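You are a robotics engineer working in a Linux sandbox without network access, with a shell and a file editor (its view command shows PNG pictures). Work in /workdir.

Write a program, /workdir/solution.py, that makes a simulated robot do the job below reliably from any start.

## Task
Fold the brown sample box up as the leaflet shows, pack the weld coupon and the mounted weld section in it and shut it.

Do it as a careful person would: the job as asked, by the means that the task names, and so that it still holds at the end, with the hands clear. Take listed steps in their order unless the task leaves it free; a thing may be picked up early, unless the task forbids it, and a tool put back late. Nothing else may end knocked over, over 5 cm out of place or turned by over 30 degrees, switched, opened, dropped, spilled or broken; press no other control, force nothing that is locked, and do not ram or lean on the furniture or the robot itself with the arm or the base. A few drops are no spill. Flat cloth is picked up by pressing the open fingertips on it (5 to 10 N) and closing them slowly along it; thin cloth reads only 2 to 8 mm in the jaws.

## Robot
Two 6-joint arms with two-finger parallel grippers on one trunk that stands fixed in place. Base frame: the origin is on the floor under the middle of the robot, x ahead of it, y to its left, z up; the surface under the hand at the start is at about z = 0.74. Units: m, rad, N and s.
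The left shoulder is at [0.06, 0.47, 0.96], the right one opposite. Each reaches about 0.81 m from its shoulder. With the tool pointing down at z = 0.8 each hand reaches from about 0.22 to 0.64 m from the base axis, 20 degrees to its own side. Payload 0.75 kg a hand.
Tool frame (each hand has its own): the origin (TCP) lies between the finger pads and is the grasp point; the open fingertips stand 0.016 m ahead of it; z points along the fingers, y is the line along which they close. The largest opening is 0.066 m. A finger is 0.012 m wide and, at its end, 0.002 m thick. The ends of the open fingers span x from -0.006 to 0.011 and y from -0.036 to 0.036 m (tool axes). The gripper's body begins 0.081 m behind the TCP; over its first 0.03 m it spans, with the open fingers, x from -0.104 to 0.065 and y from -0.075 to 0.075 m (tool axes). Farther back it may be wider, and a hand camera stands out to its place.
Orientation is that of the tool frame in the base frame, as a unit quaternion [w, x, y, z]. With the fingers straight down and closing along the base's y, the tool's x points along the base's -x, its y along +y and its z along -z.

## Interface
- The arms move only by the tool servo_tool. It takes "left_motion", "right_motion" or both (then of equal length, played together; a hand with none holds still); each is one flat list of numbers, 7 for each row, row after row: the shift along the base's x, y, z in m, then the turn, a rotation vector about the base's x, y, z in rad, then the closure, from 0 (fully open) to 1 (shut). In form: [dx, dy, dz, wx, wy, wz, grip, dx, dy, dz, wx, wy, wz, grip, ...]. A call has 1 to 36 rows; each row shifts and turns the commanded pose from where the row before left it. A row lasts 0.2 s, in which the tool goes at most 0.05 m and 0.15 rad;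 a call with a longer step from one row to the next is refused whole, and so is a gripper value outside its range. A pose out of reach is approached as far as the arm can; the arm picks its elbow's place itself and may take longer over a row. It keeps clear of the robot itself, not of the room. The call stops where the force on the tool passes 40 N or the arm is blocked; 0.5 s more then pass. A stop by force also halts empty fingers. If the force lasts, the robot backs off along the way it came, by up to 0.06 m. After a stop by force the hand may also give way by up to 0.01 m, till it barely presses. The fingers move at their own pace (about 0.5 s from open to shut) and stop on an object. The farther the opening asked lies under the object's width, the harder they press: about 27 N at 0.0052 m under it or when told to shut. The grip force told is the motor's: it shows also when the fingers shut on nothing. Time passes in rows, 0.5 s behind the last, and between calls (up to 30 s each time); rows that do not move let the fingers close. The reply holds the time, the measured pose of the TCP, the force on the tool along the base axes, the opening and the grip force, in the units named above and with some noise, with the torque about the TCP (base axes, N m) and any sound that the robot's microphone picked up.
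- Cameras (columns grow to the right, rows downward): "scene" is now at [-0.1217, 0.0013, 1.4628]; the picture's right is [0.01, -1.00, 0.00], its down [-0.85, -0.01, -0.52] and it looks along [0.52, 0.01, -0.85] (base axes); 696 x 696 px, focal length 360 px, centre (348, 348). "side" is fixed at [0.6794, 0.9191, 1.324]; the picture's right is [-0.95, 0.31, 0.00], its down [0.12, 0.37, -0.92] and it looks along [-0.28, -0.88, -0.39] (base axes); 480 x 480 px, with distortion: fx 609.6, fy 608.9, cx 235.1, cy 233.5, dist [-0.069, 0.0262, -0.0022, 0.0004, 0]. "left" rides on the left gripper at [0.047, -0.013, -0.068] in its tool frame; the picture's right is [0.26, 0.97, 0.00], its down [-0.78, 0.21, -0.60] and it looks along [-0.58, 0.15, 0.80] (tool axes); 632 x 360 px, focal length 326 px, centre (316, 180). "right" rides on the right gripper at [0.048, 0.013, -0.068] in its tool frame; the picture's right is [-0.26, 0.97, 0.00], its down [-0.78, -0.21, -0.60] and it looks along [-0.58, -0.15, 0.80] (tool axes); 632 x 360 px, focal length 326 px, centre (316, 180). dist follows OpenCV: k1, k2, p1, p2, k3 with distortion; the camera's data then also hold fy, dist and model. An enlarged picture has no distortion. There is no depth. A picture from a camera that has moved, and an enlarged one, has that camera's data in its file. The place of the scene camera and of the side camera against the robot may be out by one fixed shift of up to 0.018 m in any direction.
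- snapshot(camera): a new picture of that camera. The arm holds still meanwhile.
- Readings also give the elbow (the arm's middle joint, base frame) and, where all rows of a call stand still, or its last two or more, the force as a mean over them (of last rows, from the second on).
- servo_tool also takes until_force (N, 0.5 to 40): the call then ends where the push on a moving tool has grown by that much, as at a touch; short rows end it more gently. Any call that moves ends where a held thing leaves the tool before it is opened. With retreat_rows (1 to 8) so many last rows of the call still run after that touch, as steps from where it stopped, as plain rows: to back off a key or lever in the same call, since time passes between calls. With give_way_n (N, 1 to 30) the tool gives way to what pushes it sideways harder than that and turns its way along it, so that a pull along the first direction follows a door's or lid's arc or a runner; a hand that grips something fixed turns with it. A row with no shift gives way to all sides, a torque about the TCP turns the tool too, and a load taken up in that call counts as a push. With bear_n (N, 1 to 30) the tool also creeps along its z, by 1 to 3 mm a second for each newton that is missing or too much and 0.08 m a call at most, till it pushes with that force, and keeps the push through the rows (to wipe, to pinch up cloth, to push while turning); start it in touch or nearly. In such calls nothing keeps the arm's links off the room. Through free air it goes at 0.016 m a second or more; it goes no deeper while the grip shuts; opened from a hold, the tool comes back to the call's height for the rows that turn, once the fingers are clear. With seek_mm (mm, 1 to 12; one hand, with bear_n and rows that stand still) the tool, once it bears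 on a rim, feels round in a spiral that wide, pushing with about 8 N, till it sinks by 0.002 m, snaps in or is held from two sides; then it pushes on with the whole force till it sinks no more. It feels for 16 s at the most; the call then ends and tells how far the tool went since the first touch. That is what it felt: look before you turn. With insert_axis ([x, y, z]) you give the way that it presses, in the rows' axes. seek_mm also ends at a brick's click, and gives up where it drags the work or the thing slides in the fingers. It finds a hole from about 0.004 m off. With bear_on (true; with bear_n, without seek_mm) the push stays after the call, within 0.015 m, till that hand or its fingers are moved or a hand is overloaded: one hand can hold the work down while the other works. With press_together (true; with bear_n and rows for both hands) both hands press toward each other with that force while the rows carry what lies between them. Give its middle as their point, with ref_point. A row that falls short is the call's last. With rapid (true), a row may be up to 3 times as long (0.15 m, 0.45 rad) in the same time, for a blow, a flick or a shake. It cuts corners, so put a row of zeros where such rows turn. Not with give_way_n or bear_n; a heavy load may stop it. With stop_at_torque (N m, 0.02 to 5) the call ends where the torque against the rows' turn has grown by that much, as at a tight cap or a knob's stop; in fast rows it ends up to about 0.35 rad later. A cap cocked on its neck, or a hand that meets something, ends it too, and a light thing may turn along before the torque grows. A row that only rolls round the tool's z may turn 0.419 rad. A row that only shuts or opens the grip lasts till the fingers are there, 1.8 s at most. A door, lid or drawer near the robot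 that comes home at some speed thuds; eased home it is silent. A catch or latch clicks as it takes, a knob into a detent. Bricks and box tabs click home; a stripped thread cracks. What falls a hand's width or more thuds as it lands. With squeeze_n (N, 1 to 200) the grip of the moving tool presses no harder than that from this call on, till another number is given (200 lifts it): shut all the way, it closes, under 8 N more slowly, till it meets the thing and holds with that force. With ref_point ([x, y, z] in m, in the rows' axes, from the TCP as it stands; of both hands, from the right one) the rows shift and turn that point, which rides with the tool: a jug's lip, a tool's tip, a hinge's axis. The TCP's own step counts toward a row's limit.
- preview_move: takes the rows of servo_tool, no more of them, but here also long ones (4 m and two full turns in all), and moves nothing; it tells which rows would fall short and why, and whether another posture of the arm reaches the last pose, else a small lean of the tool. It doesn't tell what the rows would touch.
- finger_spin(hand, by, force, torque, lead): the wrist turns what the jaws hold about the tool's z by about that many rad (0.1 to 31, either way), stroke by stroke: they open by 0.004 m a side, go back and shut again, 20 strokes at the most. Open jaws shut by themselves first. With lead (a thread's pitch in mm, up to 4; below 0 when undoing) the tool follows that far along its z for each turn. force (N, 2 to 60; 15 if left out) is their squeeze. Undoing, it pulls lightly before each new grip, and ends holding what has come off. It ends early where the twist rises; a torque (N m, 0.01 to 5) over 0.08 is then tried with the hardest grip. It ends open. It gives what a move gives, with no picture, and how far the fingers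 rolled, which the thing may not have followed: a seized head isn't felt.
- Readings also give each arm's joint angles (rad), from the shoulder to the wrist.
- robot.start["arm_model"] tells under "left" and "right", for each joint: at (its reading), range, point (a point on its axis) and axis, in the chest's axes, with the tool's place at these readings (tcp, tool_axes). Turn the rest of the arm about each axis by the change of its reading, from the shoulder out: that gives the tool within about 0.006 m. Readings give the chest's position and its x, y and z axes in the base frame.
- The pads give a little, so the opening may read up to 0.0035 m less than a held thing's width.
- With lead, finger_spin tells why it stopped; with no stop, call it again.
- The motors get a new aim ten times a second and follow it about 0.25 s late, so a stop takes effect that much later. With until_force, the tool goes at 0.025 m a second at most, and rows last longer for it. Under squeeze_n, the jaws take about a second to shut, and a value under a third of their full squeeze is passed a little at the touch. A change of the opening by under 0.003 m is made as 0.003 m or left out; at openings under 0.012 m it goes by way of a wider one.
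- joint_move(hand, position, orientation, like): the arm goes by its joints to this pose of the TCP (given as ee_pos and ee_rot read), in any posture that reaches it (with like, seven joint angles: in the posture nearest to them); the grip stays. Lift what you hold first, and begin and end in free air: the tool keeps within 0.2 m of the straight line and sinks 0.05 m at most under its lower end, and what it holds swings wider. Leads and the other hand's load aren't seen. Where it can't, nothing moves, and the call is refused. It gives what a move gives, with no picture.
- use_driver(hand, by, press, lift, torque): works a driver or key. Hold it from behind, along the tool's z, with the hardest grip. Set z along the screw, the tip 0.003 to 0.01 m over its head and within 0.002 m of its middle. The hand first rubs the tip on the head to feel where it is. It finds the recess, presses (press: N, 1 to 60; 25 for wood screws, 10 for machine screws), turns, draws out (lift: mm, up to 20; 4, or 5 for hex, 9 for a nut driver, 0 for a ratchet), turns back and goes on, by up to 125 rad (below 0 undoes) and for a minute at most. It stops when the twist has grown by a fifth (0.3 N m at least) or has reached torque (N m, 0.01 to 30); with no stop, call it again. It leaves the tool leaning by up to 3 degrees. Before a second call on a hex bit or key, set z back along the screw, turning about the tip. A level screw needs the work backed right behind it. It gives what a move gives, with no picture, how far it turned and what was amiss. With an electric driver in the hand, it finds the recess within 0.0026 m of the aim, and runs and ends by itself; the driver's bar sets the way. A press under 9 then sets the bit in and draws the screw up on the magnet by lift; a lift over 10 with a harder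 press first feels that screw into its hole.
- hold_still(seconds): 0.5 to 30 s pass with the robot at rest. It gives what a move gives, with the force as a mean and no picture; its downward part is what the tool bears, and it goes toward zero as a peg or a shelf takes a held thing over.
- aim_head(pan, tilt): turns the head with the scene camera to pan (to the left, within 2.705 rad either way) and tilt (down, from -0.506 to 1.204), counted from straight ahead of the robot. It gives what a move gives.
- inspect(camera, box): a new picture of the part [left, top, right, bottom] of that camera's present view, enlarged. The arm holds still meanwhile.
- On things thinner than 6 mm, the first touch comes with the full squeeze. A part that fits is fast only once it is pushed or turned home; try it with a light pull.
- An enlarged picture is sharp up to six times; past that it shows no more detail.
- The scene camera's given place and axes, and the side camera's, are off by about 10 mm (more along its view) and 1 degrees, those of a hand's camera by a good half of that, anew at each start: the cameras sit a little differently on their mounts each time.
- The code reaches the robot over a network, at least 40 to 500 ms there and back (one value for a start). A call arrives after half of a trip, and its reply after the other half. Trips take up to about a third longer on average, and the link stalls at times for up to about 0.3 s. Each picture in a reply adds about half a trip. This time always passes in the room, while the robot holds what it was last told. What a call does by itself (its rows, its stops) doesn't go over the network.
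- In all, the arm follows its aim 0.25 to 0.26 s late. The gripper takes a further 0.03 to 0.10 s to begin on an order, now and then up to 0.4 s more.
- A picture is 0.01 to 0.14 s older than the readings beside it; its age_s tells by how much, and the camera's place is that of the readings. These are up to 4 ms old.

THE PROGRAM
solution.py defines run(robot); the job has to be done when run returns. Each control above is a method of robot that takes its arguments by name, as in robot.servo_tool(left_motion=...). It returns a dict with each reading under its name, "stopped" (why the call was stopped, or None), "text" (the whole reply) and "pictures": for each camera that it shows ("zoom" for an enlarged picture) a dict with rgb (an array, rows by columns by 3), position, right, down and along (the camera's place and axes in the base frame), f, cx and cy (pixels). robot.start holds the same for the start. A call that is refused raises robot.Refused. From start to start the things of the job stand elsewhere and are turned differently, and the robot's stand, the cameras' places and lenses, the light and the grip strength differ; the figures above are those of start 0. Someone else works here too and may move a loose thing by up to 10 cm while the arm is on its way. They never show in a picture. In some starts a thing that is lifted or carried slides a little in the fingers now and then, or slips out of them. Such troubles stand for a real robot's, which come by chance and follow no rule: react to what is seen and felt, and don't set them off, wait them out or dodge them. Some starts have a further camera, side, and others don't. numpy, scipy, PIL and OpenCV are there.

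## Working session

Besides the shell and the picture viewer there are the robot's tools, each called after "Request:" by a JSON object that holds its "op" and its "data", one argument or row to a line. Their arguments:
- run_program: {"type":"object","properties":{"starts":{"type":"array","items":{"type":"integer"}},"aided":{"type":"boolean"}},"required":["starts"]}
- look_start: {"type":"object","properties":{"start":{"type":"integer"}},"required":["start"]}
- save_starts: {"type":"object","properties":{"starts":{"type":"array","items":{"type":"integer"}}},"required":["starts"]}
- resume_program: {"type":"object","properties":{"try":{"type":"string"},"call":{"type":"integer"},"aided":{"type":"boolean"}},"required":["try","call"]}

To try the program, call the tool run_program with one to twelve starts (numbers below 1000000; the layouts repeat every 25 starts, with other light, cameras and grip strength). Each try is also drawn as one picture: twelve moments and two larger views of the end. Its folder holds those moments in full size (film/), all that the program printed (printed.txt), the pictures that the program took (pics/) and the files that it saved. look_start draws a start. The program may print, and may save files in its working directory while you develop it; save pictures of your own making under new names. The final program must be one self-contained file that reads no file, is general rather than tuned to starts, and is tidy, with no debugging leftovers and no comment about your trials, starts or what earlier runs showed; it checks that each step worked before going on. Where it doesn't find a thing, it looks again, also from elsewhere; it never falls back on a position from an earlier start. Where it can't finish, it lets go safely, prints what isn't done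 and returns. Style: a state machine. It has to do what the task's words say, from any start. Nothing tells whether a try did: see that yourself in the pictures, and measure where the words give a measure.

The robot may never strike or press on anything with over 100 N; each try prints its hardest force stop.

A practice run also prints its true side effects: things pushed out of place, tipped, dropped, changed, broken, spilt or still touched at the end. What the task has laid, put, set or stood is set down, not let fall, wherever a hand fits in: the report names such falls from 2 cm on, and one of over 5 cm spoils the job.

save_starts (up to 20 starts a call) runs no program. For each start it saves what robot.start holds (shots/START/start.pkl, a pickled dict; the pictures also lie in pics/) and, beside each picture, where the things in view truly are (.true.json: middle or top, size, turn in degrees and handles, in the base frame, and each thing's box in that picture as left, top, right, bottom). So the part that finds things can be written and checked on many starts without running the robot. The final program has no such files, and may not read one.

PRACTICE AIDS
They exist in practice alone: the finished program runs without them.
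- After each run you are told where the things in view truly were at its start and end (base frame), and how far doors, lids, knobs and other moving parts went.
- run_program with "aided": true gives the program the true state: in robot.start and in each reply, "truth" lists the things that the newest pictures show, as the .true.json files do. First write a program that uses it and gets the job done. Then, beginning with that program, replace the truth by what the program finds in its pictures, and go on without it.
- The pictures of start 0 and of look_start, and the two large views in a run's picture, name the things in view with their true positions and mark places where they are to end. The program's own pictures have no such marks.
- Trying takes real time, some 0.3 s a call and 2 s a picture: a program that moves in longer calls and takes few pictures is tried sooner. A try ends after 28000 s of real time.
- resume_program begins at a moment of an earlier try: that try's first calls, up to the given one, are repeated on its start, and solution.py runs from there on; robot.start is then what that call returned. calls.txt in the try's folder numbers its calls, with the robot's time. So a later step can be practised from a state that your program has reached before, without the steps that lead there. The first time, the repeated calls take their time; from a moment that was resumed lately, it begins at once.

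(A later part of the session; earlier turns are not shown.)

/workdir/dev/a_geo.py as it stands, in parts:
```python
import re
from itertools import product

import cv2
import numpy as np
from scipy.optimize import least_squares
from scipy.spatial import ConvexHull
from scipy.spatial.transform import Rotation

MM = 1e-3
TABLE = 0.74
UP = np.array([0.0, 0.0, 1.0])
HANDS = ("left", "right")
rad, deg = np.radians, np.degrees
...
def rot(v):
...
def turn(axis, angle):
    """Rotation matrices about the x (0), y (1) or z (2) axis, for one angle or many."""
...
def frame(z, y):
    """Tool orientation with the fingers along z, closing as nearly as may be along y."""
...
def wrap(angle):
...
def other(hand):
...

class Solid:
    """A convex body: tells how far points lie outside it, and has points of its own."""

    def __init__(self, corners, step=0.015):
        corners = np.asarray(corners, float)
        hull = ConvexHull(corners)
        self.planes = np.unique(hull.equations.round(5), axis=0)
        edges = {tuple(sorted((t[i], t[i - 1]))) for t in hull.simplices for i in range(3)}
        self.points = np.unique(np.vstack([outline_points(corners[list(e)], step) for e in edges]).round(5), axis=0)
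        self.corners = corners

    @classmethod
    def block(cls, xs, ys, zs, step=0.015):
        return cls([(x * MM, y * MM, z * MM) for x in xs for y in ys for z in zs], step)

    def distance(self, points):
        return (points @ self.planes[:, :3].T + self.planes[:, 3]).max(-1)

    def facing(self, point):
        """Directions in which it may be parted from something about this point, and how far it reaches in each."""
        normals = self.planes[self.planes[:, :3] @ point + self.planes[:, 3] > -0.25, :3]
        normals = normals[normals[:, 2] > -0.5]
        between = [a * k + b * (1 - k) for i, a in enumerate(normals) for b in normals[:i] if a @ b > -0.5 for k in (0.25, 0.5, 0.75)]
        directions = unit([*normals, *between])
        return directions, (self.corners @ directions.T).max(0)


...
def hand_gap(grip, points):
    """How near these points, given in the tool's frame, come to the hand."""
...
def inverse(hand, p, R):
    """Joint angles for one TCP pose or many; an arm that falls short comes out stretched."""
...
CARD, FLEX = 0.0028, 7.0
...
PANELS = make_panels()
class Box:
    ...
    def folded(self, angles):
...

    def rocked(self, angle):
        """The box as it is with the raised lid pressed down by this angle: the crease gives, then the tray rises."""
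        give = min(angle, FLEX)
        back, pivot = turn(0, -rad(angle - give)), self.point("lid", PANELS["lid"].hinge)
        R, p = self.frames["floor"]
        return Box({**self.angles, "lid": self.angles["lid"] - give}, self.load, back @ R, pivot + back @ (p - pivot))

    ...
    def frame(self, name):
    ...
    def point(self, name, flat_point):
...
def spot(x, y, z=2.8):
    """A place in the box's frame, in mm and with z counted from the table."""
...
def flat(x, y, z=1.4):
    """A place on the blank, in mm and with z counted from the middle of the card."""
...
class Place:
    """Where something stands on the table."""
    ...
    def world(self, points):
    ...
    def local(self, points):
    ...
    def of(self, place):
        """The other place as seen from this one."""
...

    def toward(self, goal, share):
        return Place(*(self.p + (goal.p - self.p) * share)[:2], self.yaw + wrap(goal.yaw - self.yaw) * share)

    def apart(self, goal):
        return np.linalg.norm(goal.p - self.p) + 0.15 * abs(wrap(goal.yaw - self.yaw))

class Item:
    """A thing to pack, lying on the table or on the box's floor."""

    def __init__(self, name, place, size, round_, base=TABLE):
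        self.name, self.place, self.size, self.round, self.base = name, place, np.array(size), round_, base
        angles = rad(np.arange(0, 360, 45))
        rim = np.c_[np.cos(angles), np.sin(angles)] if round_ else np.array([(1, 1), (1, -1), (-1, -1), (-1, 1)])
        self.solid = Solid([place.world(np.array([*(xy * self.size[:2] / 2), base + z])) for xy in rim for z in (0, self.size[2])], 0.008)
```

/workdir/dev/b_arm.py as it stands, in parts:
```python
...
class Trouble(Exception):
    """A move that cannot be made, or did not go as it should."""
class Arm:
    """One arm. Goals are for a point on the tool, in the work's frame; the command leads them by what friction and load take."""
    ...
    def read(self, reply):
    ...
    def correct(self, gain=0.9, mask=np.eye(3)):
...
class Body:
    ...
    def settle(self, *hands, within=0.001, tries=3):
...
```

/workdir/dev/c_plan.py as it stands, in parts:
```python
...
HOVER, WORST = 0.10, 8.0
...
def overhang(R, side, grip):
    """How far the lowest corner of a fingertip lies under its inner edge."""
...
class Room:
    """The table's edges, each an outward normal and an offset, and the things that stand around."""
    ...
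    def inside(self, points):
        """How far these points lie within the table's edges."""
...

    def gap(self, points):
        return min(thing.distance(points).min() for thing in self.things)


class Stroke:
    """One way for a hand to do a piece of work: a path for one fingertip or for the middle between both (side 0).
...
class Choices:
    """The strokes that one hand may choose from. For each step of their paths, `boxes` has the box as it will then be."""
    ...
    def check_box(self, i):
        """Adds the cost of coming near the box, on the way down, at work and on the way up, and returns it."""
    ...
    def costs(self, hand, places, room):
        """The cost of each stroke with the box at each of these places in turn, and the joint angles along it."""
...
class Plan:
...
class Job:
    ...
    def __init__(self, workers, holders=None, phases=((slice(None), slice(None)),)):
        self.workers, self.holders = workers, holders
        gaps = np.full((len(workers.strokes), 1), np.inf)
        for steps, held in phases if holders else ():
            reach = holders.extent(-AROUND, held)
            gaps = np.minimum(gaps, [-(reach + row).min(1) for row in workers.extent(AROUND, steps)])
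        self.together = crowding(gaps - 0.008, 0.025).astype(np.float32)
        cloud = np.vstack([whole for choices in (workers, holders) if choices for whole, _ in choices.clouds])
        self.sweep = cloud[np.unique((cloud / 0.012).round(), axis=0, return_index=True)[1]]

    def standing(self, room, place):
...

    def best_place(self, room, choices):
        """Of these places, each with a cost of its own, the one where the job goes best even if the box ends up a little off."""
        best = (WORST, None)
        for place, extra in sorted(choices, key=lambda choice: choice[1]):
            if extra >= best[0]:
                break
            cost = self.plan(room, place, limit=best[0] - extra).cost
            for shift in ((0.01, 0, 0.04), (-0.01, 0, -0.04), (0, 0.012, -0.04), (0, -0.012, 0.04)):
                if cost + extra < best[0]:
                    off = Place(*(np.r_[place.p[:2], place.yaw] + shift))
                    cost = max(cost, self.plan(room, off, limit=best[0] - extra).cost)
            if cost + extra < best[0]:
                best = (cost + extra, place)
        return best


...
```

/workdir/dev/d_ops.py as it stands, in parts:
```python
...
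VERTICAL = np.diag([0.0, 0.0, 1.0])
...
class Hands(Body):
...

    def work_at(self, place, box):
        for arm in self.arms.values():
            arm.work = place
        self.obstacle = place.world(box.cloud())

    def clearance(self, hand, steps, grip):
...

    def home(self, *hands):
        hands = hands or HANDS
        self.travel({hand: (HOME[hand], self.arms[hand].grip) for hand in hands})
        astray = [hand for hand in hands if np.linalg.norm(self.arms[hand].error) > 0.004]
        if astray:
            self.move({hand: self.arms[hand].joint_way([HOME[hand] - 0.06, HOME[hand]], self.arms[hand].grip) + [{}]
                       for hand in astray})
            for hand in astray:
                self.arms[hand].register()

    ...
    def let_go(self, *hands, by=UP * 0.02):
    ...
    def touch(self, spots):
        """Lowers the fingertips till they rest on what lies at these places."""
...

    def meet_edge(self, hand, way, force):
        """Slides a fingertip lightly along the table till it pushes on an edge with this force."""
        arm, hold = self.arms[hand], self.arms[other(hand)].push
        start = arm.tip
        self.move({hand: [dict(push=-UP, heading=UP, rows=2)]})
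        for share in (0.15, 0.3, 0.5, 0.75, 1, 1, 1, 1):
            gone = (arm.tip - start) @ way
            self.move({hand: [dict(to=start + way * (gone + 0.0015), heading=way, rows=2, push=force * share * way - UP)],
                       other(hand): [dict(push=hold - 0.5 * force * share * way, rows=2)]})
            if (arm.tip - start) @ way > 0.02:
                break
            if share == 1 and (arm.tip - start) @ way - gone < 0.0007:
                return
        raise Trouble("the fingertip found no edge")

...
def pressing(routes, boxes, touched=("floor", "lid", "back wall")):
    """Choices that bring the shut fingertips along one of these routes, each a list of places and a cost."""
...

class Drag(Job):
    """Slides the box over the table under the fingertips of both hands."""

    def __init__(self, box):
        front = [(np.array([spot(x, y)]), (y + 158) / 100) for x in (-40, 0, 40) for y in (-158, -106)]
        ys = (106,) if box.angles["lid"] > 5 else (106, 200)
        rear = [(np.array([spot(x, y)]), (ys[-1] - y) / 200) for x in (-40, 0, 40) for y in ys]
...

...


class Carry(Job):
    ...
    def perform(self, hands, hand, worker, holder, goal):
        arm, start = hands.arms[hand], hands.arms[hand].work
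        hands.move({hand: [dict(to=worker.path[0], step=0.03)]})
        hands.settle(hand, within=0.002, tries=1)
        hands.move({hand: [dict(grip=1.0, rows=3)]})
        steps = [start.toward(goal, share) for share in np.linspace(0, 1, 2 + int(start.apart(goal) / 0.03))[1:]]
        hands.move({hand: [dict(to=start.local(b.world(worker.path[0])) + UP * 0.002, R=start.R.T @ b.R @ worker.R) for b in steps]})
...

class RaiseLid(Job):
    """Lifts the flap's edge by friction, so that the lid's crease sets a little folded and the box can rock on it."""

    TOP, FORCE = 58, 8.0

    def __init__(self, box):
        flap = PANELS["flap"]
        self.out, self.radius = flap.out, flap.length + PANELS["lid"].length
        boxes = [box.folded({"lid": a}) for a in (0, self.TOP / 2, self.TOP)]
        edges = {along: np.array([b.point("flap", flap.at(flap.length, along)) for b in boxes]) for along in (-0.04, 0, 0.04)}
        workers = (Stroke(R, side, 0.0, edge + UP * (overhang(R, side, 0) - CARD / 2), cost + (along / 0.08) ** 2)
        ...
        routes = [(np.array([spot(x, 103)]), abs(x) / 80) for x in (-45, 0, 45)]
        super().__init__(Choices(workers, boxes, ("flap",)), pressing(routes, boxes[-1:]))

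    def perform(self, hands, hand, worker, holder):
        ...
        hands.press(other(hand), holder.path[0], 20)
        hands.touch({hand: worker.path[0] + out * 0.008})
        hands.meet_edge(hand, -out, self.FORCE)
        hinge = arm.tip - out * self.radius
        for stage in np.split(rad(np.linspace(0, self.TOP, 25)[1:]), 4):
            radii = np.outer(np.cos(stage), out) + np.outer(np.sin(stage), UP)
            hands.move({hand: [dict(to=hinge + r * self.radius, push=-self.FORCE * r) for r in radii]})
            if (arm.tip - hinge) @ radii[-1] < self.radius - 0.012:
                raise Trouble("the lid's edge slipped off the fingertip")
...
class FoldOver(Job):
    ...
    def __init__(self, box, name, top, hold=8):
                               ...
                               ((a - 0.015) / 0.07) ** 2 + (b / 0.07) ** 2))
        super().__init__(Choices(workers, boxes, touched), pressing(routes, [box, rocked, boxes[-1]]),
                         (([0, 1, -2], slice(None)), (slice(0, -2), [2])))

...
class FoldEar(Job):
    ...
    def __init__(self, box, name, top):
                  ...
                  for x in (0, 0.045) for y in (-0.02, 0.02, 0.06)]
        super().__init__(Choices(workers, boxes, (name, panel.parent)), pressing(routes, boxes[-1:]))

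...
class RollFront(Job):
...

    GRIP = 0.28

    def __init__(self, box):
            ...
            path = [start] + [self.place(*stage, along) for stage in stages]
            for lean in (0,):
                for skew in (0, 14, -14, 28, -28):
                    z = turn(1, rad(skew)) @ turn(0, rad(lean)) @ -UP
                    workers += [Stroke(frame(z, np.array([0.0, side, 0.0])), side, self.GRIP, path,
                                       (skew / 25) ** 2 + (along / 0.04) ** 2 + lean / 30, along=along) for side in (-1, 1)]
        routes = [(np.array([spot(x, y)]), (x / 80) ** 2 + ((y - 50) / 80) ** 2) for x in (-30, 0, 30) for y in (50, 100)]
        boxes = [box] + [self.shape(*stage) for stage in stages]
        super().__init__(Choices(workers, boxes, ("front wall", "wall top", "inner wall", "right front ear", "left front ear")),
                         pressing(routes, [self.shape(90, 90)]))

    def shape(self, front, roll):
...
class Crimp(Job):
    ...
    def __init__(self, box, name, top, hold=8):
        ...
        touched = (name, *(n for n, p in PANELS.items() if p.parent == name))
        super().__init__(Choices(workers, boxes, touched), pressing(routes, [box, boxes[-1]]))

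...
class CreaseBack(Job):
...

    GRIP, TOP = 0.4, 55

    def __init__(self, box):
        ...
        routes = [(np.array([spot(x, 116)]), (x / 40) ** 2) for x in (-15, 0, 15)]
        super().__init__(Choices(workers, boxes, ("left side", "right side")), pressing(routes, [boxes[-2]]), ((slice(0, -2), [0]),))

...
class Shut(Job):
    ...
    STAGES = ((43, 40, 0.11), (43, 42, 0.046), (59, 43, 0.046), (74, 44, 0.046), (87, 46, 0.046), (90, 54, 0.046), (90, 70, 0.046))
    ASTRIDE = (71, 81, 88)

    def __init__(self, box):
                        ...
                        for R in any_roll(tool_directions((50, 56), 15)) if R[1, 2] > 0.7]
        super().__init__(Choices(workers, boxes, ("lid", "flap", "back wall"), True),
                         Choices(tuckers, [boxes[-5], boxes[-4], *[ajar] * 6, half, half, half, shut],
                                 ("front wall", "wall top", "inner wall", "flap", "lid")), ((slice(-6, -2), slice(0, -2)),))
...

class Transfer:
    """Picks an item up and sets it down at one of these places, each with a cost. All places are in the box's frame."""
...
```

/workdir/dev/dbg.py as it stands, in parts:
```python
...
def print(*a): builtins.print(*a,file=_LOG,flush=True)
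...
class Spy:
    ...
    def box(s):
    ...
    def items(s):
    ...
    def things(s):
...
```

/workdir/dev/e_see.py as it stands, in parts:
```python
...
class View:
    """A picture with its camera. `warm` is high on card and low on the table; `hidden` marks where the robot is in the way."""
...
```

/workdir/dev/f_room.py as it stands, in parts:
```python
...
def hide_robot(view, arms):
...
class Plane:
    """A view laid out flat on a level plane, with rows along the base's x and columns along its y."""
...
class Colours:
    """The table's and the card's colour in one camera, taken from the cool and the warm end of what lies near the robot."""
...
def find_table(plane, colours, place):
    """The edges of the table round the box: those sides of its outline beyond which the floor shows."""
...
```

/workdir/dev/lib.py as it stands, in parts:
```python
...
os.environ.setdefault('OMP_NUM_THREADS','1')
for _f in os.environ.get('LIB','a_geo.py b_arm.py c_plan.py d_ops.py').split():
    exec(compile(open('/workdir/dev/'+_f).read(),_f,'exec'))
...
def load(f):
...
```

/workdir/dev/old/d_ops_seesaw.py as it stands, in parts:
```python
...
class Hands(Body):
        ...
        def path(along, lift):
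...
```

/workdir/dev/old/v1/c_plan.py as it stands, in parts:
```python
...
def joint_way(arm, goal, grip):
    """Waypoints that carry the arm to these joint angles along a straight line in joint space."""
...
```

View /tmp/a.png

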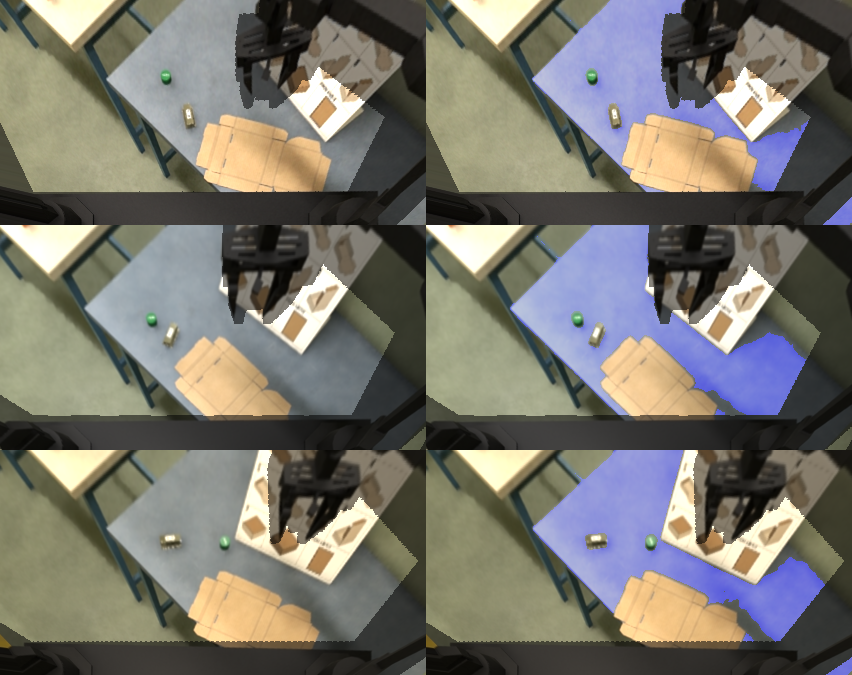

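```bash
cd /workdir/dev; cat > /tmp/t1.py <<'E'
import os; os.environ['LIB']='a_geo.py b_arm.py c_plan.py e_see.py f_room.py g_cal.py'
exec(open('/workdir/dev/lib.py').read())
R=pickle.load(open('rooms.pkl','rb'))
for s in (9,14,17,0,20,10,15):
    st=pickle.load(open(f'/workdir/shots/{s}/start.pkl','rb')); V=View(st['pictures']['scene'])
    hide_robot(V,{h:Arm(h,st) for h in HANDS}); P=Plane(V); C=Colours(P)
    b=R[s][2]['brown sample box']; 
    print(s,np.array(R[s][0]).round(2).tolist(),np.array(find_table(P,C,Place(*b['centre'][:2]))).round(2).tolist(),np.round(R[s][1],2),b['centre'],b['yaw'],{k:(v['centre'],v['yaw']) for k,v in R[s][2].items() if 'leaf' in k})
E
python3 /tmp/t1.py
```

```text
9 [[-1.0, 0.0, 0.24], [-0.71, 0.71, 0.22], [0.71, 0.7, -0.74]] [[-1.0, 0.0, 0.24], [-0.72, 0.7, 0.23], [0.7, 0.71, -0.74]] [ 0.56 -0.36 -2.44] [0.362, -0.177, 0.741] 164.0 {}
14 [[-1.0, 0.0, 0.24], [-0.71, 0.7, 0.17], [0.74, 0.67, -0.81], [0.68, 0.73, -0.78]] [[-1.0, 0.0, 0.24], [-0.72, 0.7, 0.16], [0.71, 0.7, -0.8]] [ 0.62 -0.25 -2.25] [0.369, -0.098, 0.741] 136.0 {}
17 [[-1.0, 0.0, 0.24], [-0.71, 0.7, 0.23], [0.74, 0.67, -0.76]] [[-1.0, 0.0, 0.24], [-0.69, 0.72, 0.21], [0.73, 0.68, -0.75]] [ 0.56 -0.32 -2.02] [0.345, -0.15, 0.741] 157.0 {'sample box leaflet': ([0.65, -0.361, 0.873], -114.0)}
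0 [[-1.0, 0.0, 0.24], [-0.71, 0.71, 0.12], [0.71, -0.71, -0.81]] [[-1.0, 0.0, 0.24], [-0.7, 0.72, 0.13], [0.44, -0.9, -0.66], [0.72, -0.69, -0.83]] [ 0.5  -0.38 -2.41] [0.432, -0.221, 0.741] 137.0 {'sample box leaflet': ([0.556, -0.446, 0.873], -137.0)}
20 [[-1.0, 0.0, 0.24], [-0.71, 0.71, 0.17]] [[-1.0, 0.0, 0.24], [-0.72, 0.7, 0.19]] [ 0.6  -0.26 -2.22] [0.378, -0.14, 0.741] 128.0 {}
10 [[-1.0, 0.0, 0.24], [-0.01, 1.0, -0.58]] [[-1.0, 0.0, 0.24], [0.0, 1.0, -0.58], [-1.0, -0.0, 0.27]] [ 0.66  0.04 -1.54] [0.433, -0.084, 0.741] 180.0 {}
15 [[-1.0, 0.0, 0.24], [0.01, 1.0, -0.63]] [[-1.0, 0.0, 0.24], [0.02, 1.0, -0.61]] [ 0.66  0.08 -1.59] [0.339, -0.08, 0.741] -36.0 {}
```

```bash
cd /workdir/dev; cat p2.py; python3 - <<'E'
import pickle
R=pickle.load(open('rooms.pkl','rb'))
for s,L in {3:(0.66,-0.1,-1.62),6:(0.66,-0.1,-1.7),12:(0.66,-0.1,-1.6),19:(0.66,-0.1,-1.6),23:(0.66,-0.1,-1.55),8:(0.71,-0.14,-1.53),11:(0.65,-0.12,-1.62)}.items(): R[s]=(R[s][0],L,R[s][2])
pickle.dump(R,open('rooms2.pkl','wb'))
for s in (10,): 
    for k,v in R[s][2].items():
        if 'now' not in v: print(k,{a:b for a,b in v.items() if a!='name'})
print([s for s in R if 'weld coupon' not in R[s][2] or 'mounted weld section' not in R[s][2]])
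E
cat ../runs/044_start10/printed.txt | tail; grep -v '^[0-9]' ../runs/044_start10/out.txt; ls ../runs/044_start10 ../runs/044_start10/pics | head -40
```

```text
def run(robot):
    b=Hands(Spy(robot)); r=b.robot; b.home()
    r._sc=r.snapshot(camera='scene')['pictures']['scene']; place,box=r.box()
    zoom_at(r,'scene',np.array([0.48,0,0.74]),1.1); zoom_at(r,'scene',place.world(spot(0,70)),0.62)
    b.room=Room([(-1,0,0.2)],[leaflet((0.62,0.5),(0.62,-0.5))]); b.work_at(place,box)
    rng=np.random.default_rng(int(abs(place.yaw)*1000))
    for h in HANDS:
        s=1 if h=='left' else -1; cam=np.array([0.047,-0.013*s,-0.068]); along=unit([-0.58+0.15,0.15*s,0.8+0.1])
        K=[]
        for R in any_roll(tool_directions((0,15,30,45),30)):
            v=R@along
            if v[2]>-0.65: continue
            for _ in range(3):
                t=spot(rng.uniform(-60,60),rng.uniform(-100,230)); height=rng.uniform(0.07,0.16)
                tcp=t-v*(height+(R@cam)[2])/-v[2]-R@cam
                K.append(Stroke(R,0,0.0,[tcp+R@TIP]))
        C=Choices(K,[box],()); c=C.costs(h,[place],b.room)[0]; ok=np.flatnonzero(c<1.5)
        pick=list(rng.choice(ok,16,replace=False)); pick+=pick[:4][::-1]
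        for i in pick:
            k=K[i]; print('pose',r.n,desc(h,k,place))
            b.travel({h:(inverse(h,place.world(k.tcps[0]),place.R@k.R),0.0)}); b.wait(0.5); r.tag='cal'; r.snapshot(camera=h); r.tag=''
        b.home(h)
brown sample box {'centre': [0.433, -0.084, 0.741], 'size': [0.183, 0.163, 0.003], 'yaw': 180.0, 'tilt': 0, 'foot_top_z': [0.74, 0.743], 'box': [0, 0, 59, 54]}
weld coupon {'centre': [0.434, 0.28, 0.749], 'size': [0.08, 0.042, 0.019], 'yaw': 43.0, 'tilt': 0, 'foot_top_z': [0.74, 0.759], 'box': [274, 0, 340, 80]}
brown sample box inside {'top': [0.433, -0.085, 0.743], 'size': [0.156, 0.126], 'yaw': 180.0}
mounted weld section {'centre': [0.581, 0.296, 0.749], 'size': [0.04, 0.04, 0.019], 'yaw': -99.0, 'tilt': 0, 'foot_top_z': [0.74, 0.759], 'box': [279, 136, 309, 167]}
[]
  look 2 fl=66.9 wt=80.4 fw=89.5 iw=98.6 Rs=88.7 lid=22.0 Lw=99.1 Rw=98.0 Ls=89 Lfe=89 Rfe=89 Rbe=82 Lbe=86 bw=22 box=(416,115,165.0,0)
  do 2 Shut  -0.1 r dir-75 tilt30 q[33 15 124 50 33 10] | l dir90 tilt56 q[-17 43 99 -68 63 -104] |
  look 37 fl=84.8 wt=94.4 iw=84.8 Rs=89.7 lid=94.9 Ls=90.2 Rbe=89.4 Lbe=89.4 bw=87.6 box=(419,122,164.0,0)
  look 39 
../runs/044_start10:
calls.txt
film
film.png
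log.pkl
out.txt
pics
printed.txt
solution.py

../runs/044_start10/pics:
580_scene.json
580_scene.png
582_scene.json
582_scene.png
618_scene.json
618_scene.png
620_scene.json
620_scene.png
621_zoom.json
621_zoom.png
```

```bash
cd /workdir/dev; python3 - <<'E'
import re
s=open('a_geo.py').read()
s=s.replace("""import re
from itertools import product
""","""import re
from collections import Counter
from itertools import product
""").replace("""from scipy.optimize import least_squares
""","""from scipy.optimize import least_squares
from scipy.sparse import coo_matrix
from scipy.sparse.csgraph import dijkstra
""")
s=s.replace('''class Solid:
''','''def thinned(points, cell):
    return points[np.unique((points / cell).round(), axis=0, return_index=True)[1]]


class Solid:
''',1)
i=s.index("class Item:")
s=s[:i]+'''SECTION, COUPON = "mounted weld section", "weld coupon"
SIZES = {SECTION: np.array([0.04, 0.04, 0.019]), COUPON: np.array([0.08, 0.042, 0.019])}


class Item:
    """A thing to pack, lying on the table or on the box's floor."""

    def __init__(self, name, place, base=TABLE):
        self.name, self.place, self.base, self.round = name, place, base, name == SECTION
        angles = rad(np.arange(0, 360, 45))
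        rim = np.c_[np.cos(angles), np.sin(angles)] if self.round else np.array([(1, 1), (1, -1), (-1, -1), (-1, 1)])
        self.corners = place.world(np.array([(*(xy * SIZES[name][:2] / 2), base + z) for xy in rim for z in (0, SIZES[name][2])]))

    @cached_property
    def solid(self):
        return Solid(self.corners, 0.008)
'''
s=s.replace("from itertools import product\n","from functools import cached_property\nfrom itertools import product\n")
open('a_geo.py','w').write(s)

s=open('c_plan.py').read()
s=s.replace('''        cloud = np.vstack([whole for choices in (workers, holders) if choices for whole, _ in choices.clouds])
        self.sweep = cloud[np.unique((cloud / 0.012).round(), axis=0, return_index=True)[1]]
''','''        self.sweep = thinned(np.vstack([whole for choices in (workers, holders) if choices for whole, _ in choices.clouds]), 0.012)
''')
s=s.replace('''        best = (WORST, None)
        for place, extra in sorted(choices, key=lambda choice: choice[1]):
''','''        best = (limit, None)
        for place, extra in choices:
''').replace("def best_place(self, room, choices):","def best_place(self, room, choices, limit=WORST):")
s=s.replace('''"""Of these places, each with a cost of its own, the one where''','''"""Of these places, in the order of their own costs, the one where''')
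s+='''

class Routes:
    """The places to which the box can be slid from where it stands, and the shortest clear way to each."""

    STEP, BOUNDS = np.array([0.02, 0.03]), np.array([(0.27, -0.36), (0.62, 0.28)])

    def __init__(self, room, box, place):
        first, last = np.sort(np.vstack([(self.BOUNDS - place.p[:2]) / self.STEP, [0, 0]]).astype(int), axis=0)[[0, -1]]
        cells = np.stack(np.meshgrid(*map(np.arange, first, last + 1), indexing="ij"), -1)
        xy, yaws, cloud = place.p[:2] + cells * self.STEP, place.yaw + rad(np.arange(0, 360, 10)), thinned(box.cloud(), 0.018)
        gaps = np.stack([self.gap(room, cloud, xy, yaw) for yaw in yaws], -1)
        nodes = np.arange(gaps.size).reshape(gaps.shape)
        self.poses = np.c_[np.repeat(xy.reshape(-1, 2), len(yaws), 0), np.tile(yaws, gaps.size // len(yaws))]
        self.start = nodes[(*-first, 0)]
        toll = np.where(gaps > min(0.003, gaps.flat[self.start] - 0.002), 1 + 3 * np.maximum(0, 1 - gaps / 0.025) ** 2, np.inf).ravel()
        links = []
        for move in product((-1, 0, 1), repeat=3):
            within = ((cells + move[:2] >= first) & (cells + move[:2] <= last)).all(-1)
            a, b = nodes[within].ravel(), np.roll(nodes, np.negative(move), (0, 1, 2))[within].ravel()
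            links.append(np.c_[a, b, toll[b] * np.linalg.norm(np.r_[self.STEP, 0.026] * move)])
        a, b, length = np.vstack([link[np.isfinite(link[:, 2])] for link in links]).T
        graph = coo_matrix((length, (a.astype(int), b.astype(int))), (gaps.size,) * 2)
        self.lengths, self.before = dijkstra(graph, indices=self.start, return_predecessors=True)

    @staticmethod
    def gap(room, cloud, xy, yaw):
        """How far the box keeps from things, and its weight from the table's edges, at each of these places."""
        R = turn(2, yaw)
        gap = np.minimum(*(room.inside(xy + R[:2, 1] * y) for y in (0, 0.09))) - 0.03
        for thing in room.things:
            apart = np.float32(xy @ thing.planes[:, :2].T)[..., None] + np.float32(thing.planes @ np.c_[cloud @ R.T, np.ones(len(cloud))].T)
            gap = np.minimum(gap, apart.max(-2).min(-1))
        return gap

    def places(self):
        """The places that can be reached, the nearest first, each with the cost of getting there."""
        order = np.argsort(self.lengths)[1:np.isfinite(self.lengths).sum()]
        return ((Place(*self.poses[node]), 0.5 + 2 * self.lengths[node]) for node in order)

    def way_to(self, goal):
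        apart = np.linalg.norm(self.poses[:, :2] - goal.p[:2], axis=1) + 0.15 * abs(wrap(self.poses[:, 2] - goal.yaw))
        nodes = [np.where(np.isfinite(self.lengths), apart, np.inf).argmin()]
        while nodes[-1] != self.start:
            nodes.append(self.before[nodes[-1]])
        way = [Place(*self.poses[node]) for node in nodes[::-1]]
        return way[:max(1, len(way) - 1)] + [goal] if apart[nodes[0]] < 0.035 else way
'''
open('c_plan.py','w').write(s)
E
sed -n '/^class Job/,/def plan/p' c_plan.py | head -30
```

```text
class Job:
    """A piece of work for a working hand and a holding hand, planned in the box's frame.

    Each of the phases names the steps of the worker's and of the holder's path that take place at the same time.
    """

    def __init__(self, workers, holders=None, phases=((slice(None), slice(None)),)):
        self.workers, self.holders = workers, holders
        gaps = np.full((len(workers.strokes), 1), np.inf)
        for steps, held in phases if holders else ():
            reach = holders.extent(-AROUND, held)
            gaps = np.minimum(gaps, [-(reach + row).min(1) for row in workers.extent(AROUND, steps)])
        self.together = crowding(gaps - 0.008, 0.025).astype(np.float32)
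        self.sweep = thinned(np.vstack([whole for choices in (workers, holders) if choices for whole, _ in choices.clouds]), 0.012)

    def standing(self, room, place):
        """The cost of the box itself standing here."""
        return crowding(room.gap(place.world(self.sweep)) - 0.002, 0.012) + crowding(room.inside(place.p) - 0.03, 0.05)

    def plan(self, room, *places, limit=WORST):
```

```bash
cd /workdir/dev; python3 - <<'E'
s=open('d_ops.py').read()
def rep(a,b,n=1):
    global s
    assert s.count(a)>=1,a
    s=s.replace(a,b) if n==0 else s.replace(a,b,n)
rep('''    def work_at(self, place, box):
        for arm in self.arms.values():
            arm.work = place
        self.obstacle = place.world(box.cloud())
''','''    def work_at(self, place, box, room):
        for arm in self.arms.values():
            arm.work = place
        self.room, self.obstacle = room, np.vstack([place.world(box.cloud()), *(thing.points for thing in room.things)])
''')
rep('''    def home(self, *hands):
''','''    def ferry(self, hand, stroke):
        """Carries a held item to above where this stroke begins, as low over the table and the box as may be."""
        arm = self.arms[hand]
        way = [dict(to=arm.aim, R=arm.work.R.T @ arm.goal[1]),
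               *arm.joint_way([inverse(hand, arm.work.world(stroke.tcps[0] + UP * 0.04), arm.work.R @ stroke.R)], arm.grip)]
        obstacle, heights = arm.work.local(self.obstacle), []
        for w in way:
            near = np.linalg.norm(obstacle[:, :2] - w["to"][:2], axis=1) < 0.06
            w["to"][2] = obstacle[near, 2].max(initial=TABLE + 0.006) + 0.02
            while w["to"][2] < TABLE + 0.2 and hand_gap(0.4, (obstacle - w["to"]) @ w["R"] + arm.point) < 0.008:
                w["to"][2] += 0.01
            heights.append(w["to"][2])
        for k, w in enumerate(way):
            w["to"][2], w["step"] = max(heights[max(0, k - 1):k + 2]), 0.025
        self.move({hand: way}, holding=True)

    def home(self, *hands):
''')
# sliding jobs
i,j=s.index("class Drag(Job):"),s.index("class RaiseLid(Job):")
s=s[:i]+'''class Slide(Job):
    """Moves the box over the table, along a way that is known to be clear."""

    name = "move the box"

    def standing(self, room, place):
        return 0

    def leg(self, room, way):
        """The plan for as much of the way as can be done in one go."""
        for count in range(len(way), 1, -1):
            self.way = way[:count]
            plan = self.plan(room, *(way[k] for k in np.unique(np.linspace(0, count - 1, 4).astype(int))),
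                             limit=4.5 if count > 4 else WORST)
            if plan.hand:
                return plan
        return Plan()


class Drag(Slide):
    """Slides the box under the fingertips of both hands."""

    def __init__(self, box):
        front = [(np.array([spot(x, y)]), (y + 158) / 100) for x in (-40, 0, 40) for y in (-158, -106)]
        ys = (106,) if box.angles["lid"] > 3 else (106, 200)
        rear = [(np.array([spot(x, y)]), (ys[-1] - y) / 200) for x in (-40, 0, 40) for y in ys]
        super().__init__(box, pressing(front, [box], ("floor", "front wall", "wall top", "inner wall")), pressing(rear, [box]))

    def perform(self, hands, hand, worker, holder):
        strokes, start = {hand: worker, other(hand): holder}, self.way[0]
        hands.touch({h: k.path[0] for h, k in strokes.items()})
        hands.move({h: [dict(push=-10 * UP, rows=3)] for h in HANDS})
        ways = {h: [] for h in HANDS}
        for h, (a, b) in product(HANDS, zip(self.way, self.way[1:])):
            before, after = (start.of(place).world(hands.arms[h].tip) for place in (a, b))
            ways[h].append(dict(to=after, R=start.of(b).R @ strokes[h].R, rows=4,
                                push=-10 * UP + (after - before) * 3 / (np.linalg.norm(after - before) + 0.003)))
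        hands.move(ways)
        for h in HANDS:
            hands.arms[h].correct(0.8, np.eye(3) - VERTICAL)
        hands.move({h: [dict(rows=3)] for h in HANDS})
        hands.let_go(*HANDS)


class Carry(Slide):
    """Pinches a standing wall and slides the box by it."""

    GRIP = 0.4

    def __init__(self, box, walls):
        strokes = []
        for name in walls:
            normal = box.frame(name)[0][:, 2]
            for along in (-0.04, 0, 0.04):
                at = box.point(name, PANELS[name].at(0.028, along, 0.0034 * (name == "front wall")))
                for skew in (0, 15, -15, 30, -30):
                    z = rot(normal * rad(skew)) @ -(box.frame(name)[0] @ PANELS[name].out)
                    strokes += [Stroke(frame(z, side * normal), 0, self.GRIP, [at], (skew / 30) ** 2) for side in (-1, 1)]
        super().__init__(box, Choices(strokes, [box], (*walls, "wall top", "inner wall")))

    def perform(self, hands, hand, worker, holder):
        hands.pinch(hand, worker.path[0])
        steps = [self.way[0].of(place) for place in self.way]
        hands.move({hand: [dict(to=step.world(worker.path[0]) + UP * 0.002, R=step.R @ worker.R, step=0.02) for step in steps]}, holding=True)
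        hands.settle(hand, within=0.003, tries=1)
        hands.move({hand: [dict(grip=self.GRIP, rows=2)]})


def sliding(box):
    walls = [name for name in ("left side", "right side") if 60 < box.angles[name] < 112] + ["front wall"] * box.rolled
    return Carry(box, walls) if walls else Drag(box)


'''+s[j:]
rep('''    def meet_edge(self, hand, way, force):
''','''    def pinch(self, hand, at):
        self.move({hand: [dict(to=at, step=0.03)]})
        self.settle(hand, within=0.002, tries=1)
        self.move({hand: [dict(grip=1.0, rows=3)]})

    def meet_edge(self, hand, way, force):
''')
rep('''        hands.move({hand: [dict(to=worker.path[0], step=0.03)]})
        hands.settle(hand, within=0.002, tries=1)
        hands.move({hand: [dict(grip=1.0, rows=3)]})
''','''        hands.pinch(hand, worker.path[0])
''',0)
# RaiseLid
rep('''    TOP, FORCE = 58, 8.0

    def __init__(self, box):
        flap = PANELS["flap"]
        self.out, self.radius = flap.out, flap.length + PANELS["lid"].length
        boxes = [box.folded({"lid": a}) for a in (0, self.TOP / 2, self.TOP)]
''','''    name, TOP, FORCE = "lid", 58, 8.0

    def __init__(self, box):
        flap = PANELS["flap"]
        self.out, self.radius = flap.out, flap.length + PANELS["lid"].length
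        self.angles = np.linspace(max(0, box.angles["lid"]), self.TOP, 25)
        boxes = [box.folded({"lid": a}) for a in self.angles[::12]]
''')
rep('''        super().__init__(Choices(workers, boxes, ("flap",)), pressing(routes, boxes[-1:]))
''','''        super().__init__(box.folded({"lid": 20}), Choices(workers, boxes, ("flap",)), pressing(routes, boxes[-1:]))
''')
rep('''        hands.touch({hand: worker.path[0] + out * 0.008})
        hands.meet_edge(hand, -out, self.FORCE)
        hinge = arm.tip - out * self.radius
        for stage in np.split(rad(np.linspace(0, self.TOP, 25)[1:]), 4):
            radii = np.outer(np.cos(stage), out) + np.outer(np.sin(stage), UP)
            hands.move({hand: [dict(to=hinge + r * self.radius, push=-self.FORCE * r) for r in radii]})
''','''        spokes = np.outer(np.cos(rad(self.angles)), out) + np.outer(np.sin(rad(self.angles)), UP)
        height, start = spokes[0][2] * self.radius, worker.path[0] + out * 0.008
        if height < 0.012:
            hands.touch({hand: start - UP * height})
        else:
            hands.move({hand: [dict(to=start - UP * 0.01, step=0.02)]})
        hands.meet_edge(hand, -spokes[0], self.FORCE)
        hinge = arm.tip - spokes[0] * self.radius
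        for radii in np.split(spokes[1:], 4):
            hands.move({hand: [dict(to=hinge + r * self.radius, push=-self.FORCE * r) for r in radii]})
''')
rep('''        super().__init__(Choices(workers, boxes, touched), pressing(routes, [box, rocked, boxes[-1]]),
                         (([0, 1, -2], slice(None)), (slice(0, -2), [2])))''','''        super().__init__(box.creased(name, top), Choices(workers, boxes, touched), pressing(routes, [box, rocked, boxes[-1]]),
                         (([0, 1, -2], slice(None)), (slice(0, -2), [2])))''')
rep('''        super().__init__(Choices(workers, boxes, (name, panel.parent)), pressing(routes, boxes[-1:]))''',
'''        super().__init__(box.creased(name, top).folded({panel.parent: 88}),
                         Choices(workers, boxes, (name, panel.parent)), pressing(routes, boxes[-1:]))''')
rep('''    GRIP = 0.28
''','''    name, GRIP = "inner wall", 0.28
''')
rep('''        super().__init__(Choices(workers, boxes, ("front wall", "wall top", "inner wall", "right front ear", "left front ear")),
                         pressing(routes, [self.shape(90, 90)]))''','''        front = ("front wall", "wall top", "inner wall", "right front ear", "left front ear")
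        super().__init__(box.folded(dict.fromkeys((*front, "right side", "left side"), 90)),
                         Choices(workers, boxes, front), pressing(routes, [self.shape(90, 90)]))''')
rep('''            for lean in (0,):
                for skew in (0, 14, -14, 28, -28):
                    z = turn(1, rad(skew)) @ turn(0, rad(lean)) @ -UP
                    workers += [Stroke(frame(z, np.array([0.0, side, 0.0])), side, self.GRIP, path,
                                       (skew / 25) ** 2 + (along / 0.04) ** 2 + lean / 30, along=along) for side in (-1, 1)]
''','''            workers += [Stroke(frame(turn(1, rad(skew)) @ -UP, np.array([0.0, side, 0.0])), side, self.GRIP, path,
                               (skew / 25) ** 2 + (along / 0.04) ** 2, along=along) for skew in (0, 14, -14, 28, -28) for side in (-1, 1)]
''')
rep('''        super().__init__(Choices(workers, boxes, touched), pressing(routes, [box, boxes[-1]]))''','''        super().__init__(box.creased(name, top), Choices(workers, boxes, touched), pressing(routes, [box, boxes[-1]]))''')
rep('''    GRIP, TOP = 0.4, 55
''','''    name, GRIP, TOP = "back wall", 0.4, 55
''')
rep('''        super().__init__(Choices(workers, boxes, ("left side", "right side")), pressing(routes, [boxes[-2]]), ((slice(0, -2), [0]),))''',
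'''        super().__init__(box.folded({"back wall": 21}), Choices(workers, boxes, ("left side", "right side")),
                         pressing(routes, [boxes[-2]]), ((slice(0, -2), [0]),))''')
rep('''    ASTRIDE = (71, 81, 88)
''','''    name, ASTRIDE = "shut", (71, 81, 88)
''')
rep('''        super().__init__(Choices(workers, boxes, ("lid", "flap", "back wall"), True),
''','''        super().__init__(box.folded({"back wall": 88, "lid": 93, "flap": 86}), Choices(workers, boxes, ("lid", "flap", "back wall"), True),
''')
i=s.index("class Transfer:")
s=s[:i]+'''class Transfer(Job):
    """Picks an item up and sets it down at one of these targets: places in the box's frame, each with a cost."""

    def __init__(self, box, item, targets, base):
        self.name, self.item, self.base = item.name, item, base
        self.grip, self.targets = 0.2 if item.round else 0.36, [place for place, _ in targets]
        self.grasps = [(turn(2, rad(yaw)) @ turn(1, rad(tilt)) @ frame(-UP, np.array([0.0, 1.0, 0.0])), (tilt / 30) ** 2)
                       for yaw in range(0, 360, 30 if item.round else 180) for tilt in (0, 15, -15, 30, -30, 42, -42)]
        super().__init__(box, Choices((Stroke(place.R @ R, 0, self.grip, [place.p + UP * (base + 0.006 + overhang(R, 0, 0))], cost)
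                                       for R, _ in self.grasps for place, cost in targets), [box], ("floor",)))

    def plan(self, room, place, limit=WORST):
        best, source, picks, puts = Plan(), place.of(self.item.place), None, self.workers
        standing, room = self.standing(room, place) * (self.base > TABLE), room.without(self.item.solid)
        for hand in HANDS if standing < limit else ():
            putting = puts.costs(hand, [place], room)[0].reshape(-1, len(self.targets)) + standing
            if putting.min() >= limit:
                continue
            picks = picks or Choices((Stroke(source.R @ R, 0, 0.0, [source.p + UP * (self.item.base + 0.006 + overhang(R, 0, 0))], cost)
                                      for R, cost in self.grasps), [self.outcome], ("floor",))
            total = picks.costs(hand, [place], room)[0][:, None] + putting
            while total.min() < limit:
                i, k = np.unravel_index(total.argmin(), total.shape)
                j = i * len(self.targets) + k
                if not picks.checked[i]:
                    total[i] += picks.check_box(i)
                elif not puts.checked[j]:
                    total[i, k] += puts.check_box(j)
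                else:
                    limit = total[i, k]
                    best = Plan(limit, hand, picks.strokes[i])
                    best.worker.put, best.target = puts.strokes[j], Item(self.name, place.then(self.targets[k]), self.base)
        return best

    def holds(self, arm):
        return arm.grip > 0.9 and arm.width > 0.012

    def perform(self, hands, hand, worker, holder):
        hands.move({hand: [dict(to=worker.path[0] + UP * 0.03), dict(to=worker.path[0] + UP * 0.004, step=0.012)]})
        hands.settle(hand, within=0.002, tries=2)
        hands.move({hand: [dict(to=worker.path[0], step=0.004), dict(grip=1.0, rows=5)]})
        if not self.holds(hands.arms[hand]):
            raise Trouble(f"the {self.name} is not in the jaws")
        self.set_down(hands, hand, worker.put)

    def set_down(self, hands, hand, stroke):
        hands.ferry(hand, stroke)
        hands.settle(hand, within=0.002, tries=1)
        hands.touch({hand: stroke.path[0]})
        if not self.holds(hands.arms[hand]):
            raise Trouble(f"the {self.name} slipped out of the jaws")
        hands.move({hand: [dict(grip=stroke.grip, rows=3)]})
        hands.let_go(hand)

    def give_up(self, hands, plan):
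        if self.holds(hands.arms[plan.hand]):
            self.set_down(hands, plan.hand, plan.worker)
        else:
            hands.let_go(plan.hand)


def packing(box, item):
    """Sets an item on one half of the box's floor, clear of where the flap and the wings come down and of what lies there already."""
    targets = []
    for yaw, x, y in product(rad(np.arange(0, 360, 30)), (-1, 1), (-1, 1)):
        half = Item(item.name, Place(0, 0, yaw)).corners.max(0) + 0.004 * item.round
        place = Place(x * (0.068 - half[0]), 0.006 + y * (0.05 - half[1]), yaw)
        if all(Item(item.name, place).solid.distance(points).min() > 0.008 for points in box.load):
            targets.append((place, 0.3 * (y < 0)))
    return Transfer(box, item, targets or [(Place(), 0)], TABLE + CARD)
'''
open('d_ops.py','w').write(s)

s=open('c_plan.py').read()
rep('''    def __init__(self, workers, holders=None, phases=((slice(None), slice(None)),)):
        self.workers, self.holders = workers, holders
''','''    def __init__(self, outcome, workers, holders=None, phases=((slice(None), slice(None)),)):
        self.outcome, self.workers, self.holders = outcome, workers, holders
''')
rep('''    Each of the phases names''','''    The outcome is the box as it should be afterwards.
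    Each of the phases names''')
rep('''    def best_place(self''','''    def give_up(self, hands, plan):
        """Lets go of the box in the middle of the work."""
        hands.move({hand: [dict(grip=stroke.grip, rows=3)] for hand, stroke in plan.strokes.items()})
        hands.let_go(*plan.strokes)

    def best_place(self''')
rep('''    def gap(self, points):
        return min(thing''','''    def without(self, *things):
        return Room(self.edges, [thing for thing in self.things[1:] if thing not in things])

    def gap(self, points):
        return min(thing''')
open('c_plan.py','w').write(s)

s=open('a_geo.py').read()
rep('''    def rocked(self, angle):''','''    def creased(self, name, top):
        """The box as it springs back after this crease has been folded so far."""
        return self.folded({name: 0.63 * (top - 14)})

    @property
    def rolled(self):
        return self.angles["front wall"] > 80 and self.angles["wall top"] + self.angles["inner wall"] > 165

    def rocked(self, angle):''')
rep('''    def toward(self, goal, share):
        return Place(*(self.p + (goal.p - self.p) * share)[:2], self.yaw + wrap(goal.yaw - self.yaw) * share)

''','''    def then(self, place):
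        """The place that is seen like this from this one."""
        return Place(*self.world(place.p)[:2], self.yaw + place.yaw)

''')
open('a_geo.py','w').write(s)
E
grep -n "toward\|\.size\b" *.py | grep -v "^e_see\|^f_room\|^g_cal" | cut -c1-150
```

```text
a_geo.py:175:    """Cost of a posture: grows toward a stretched elbow, a straight wrist and the joints' ends."""
a_geo.py:191:    """One panel of the flat blank, in mm about the floor's middle, with y toward the lid."""
c_plan.py:174:            while total.size and total.min() < limit:
c_plan.py:225:        nodes = np.arange(gaps.size).reshape(gaps.shape)
c_plan.py:226:        self.poses = np.c_[np.repeat(xy.reshape(-1, 2), len(yaws), 0), np.tile(yaws, gaps.size // len(yaws))]
c_plan.py:235:        graph = coo_matrix((length, (a.astype(int), b.astype(int))), (gaps.size,) * 2)
pnp.py:14:    s=4; card=cv2.resize(np.clip((V.warm-0.05)/0.06,-1,1)*(1-V.hidden),tuple(V.size//s),interpolation=cv2.INTER_AREA)
pnp.py:15:    size,c=V.size.copy(),V.centre.copy(); V.size=size+2*64; V.centre=c+64; m=silhouette(V,box,s).astype(np.float32); V.size,V.centre=size,c
x_common.py:30:        G=b.place.toward(goal,share); plan=job.plan(b.room,b.place,b.place.toward(G,0.5),G)
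```

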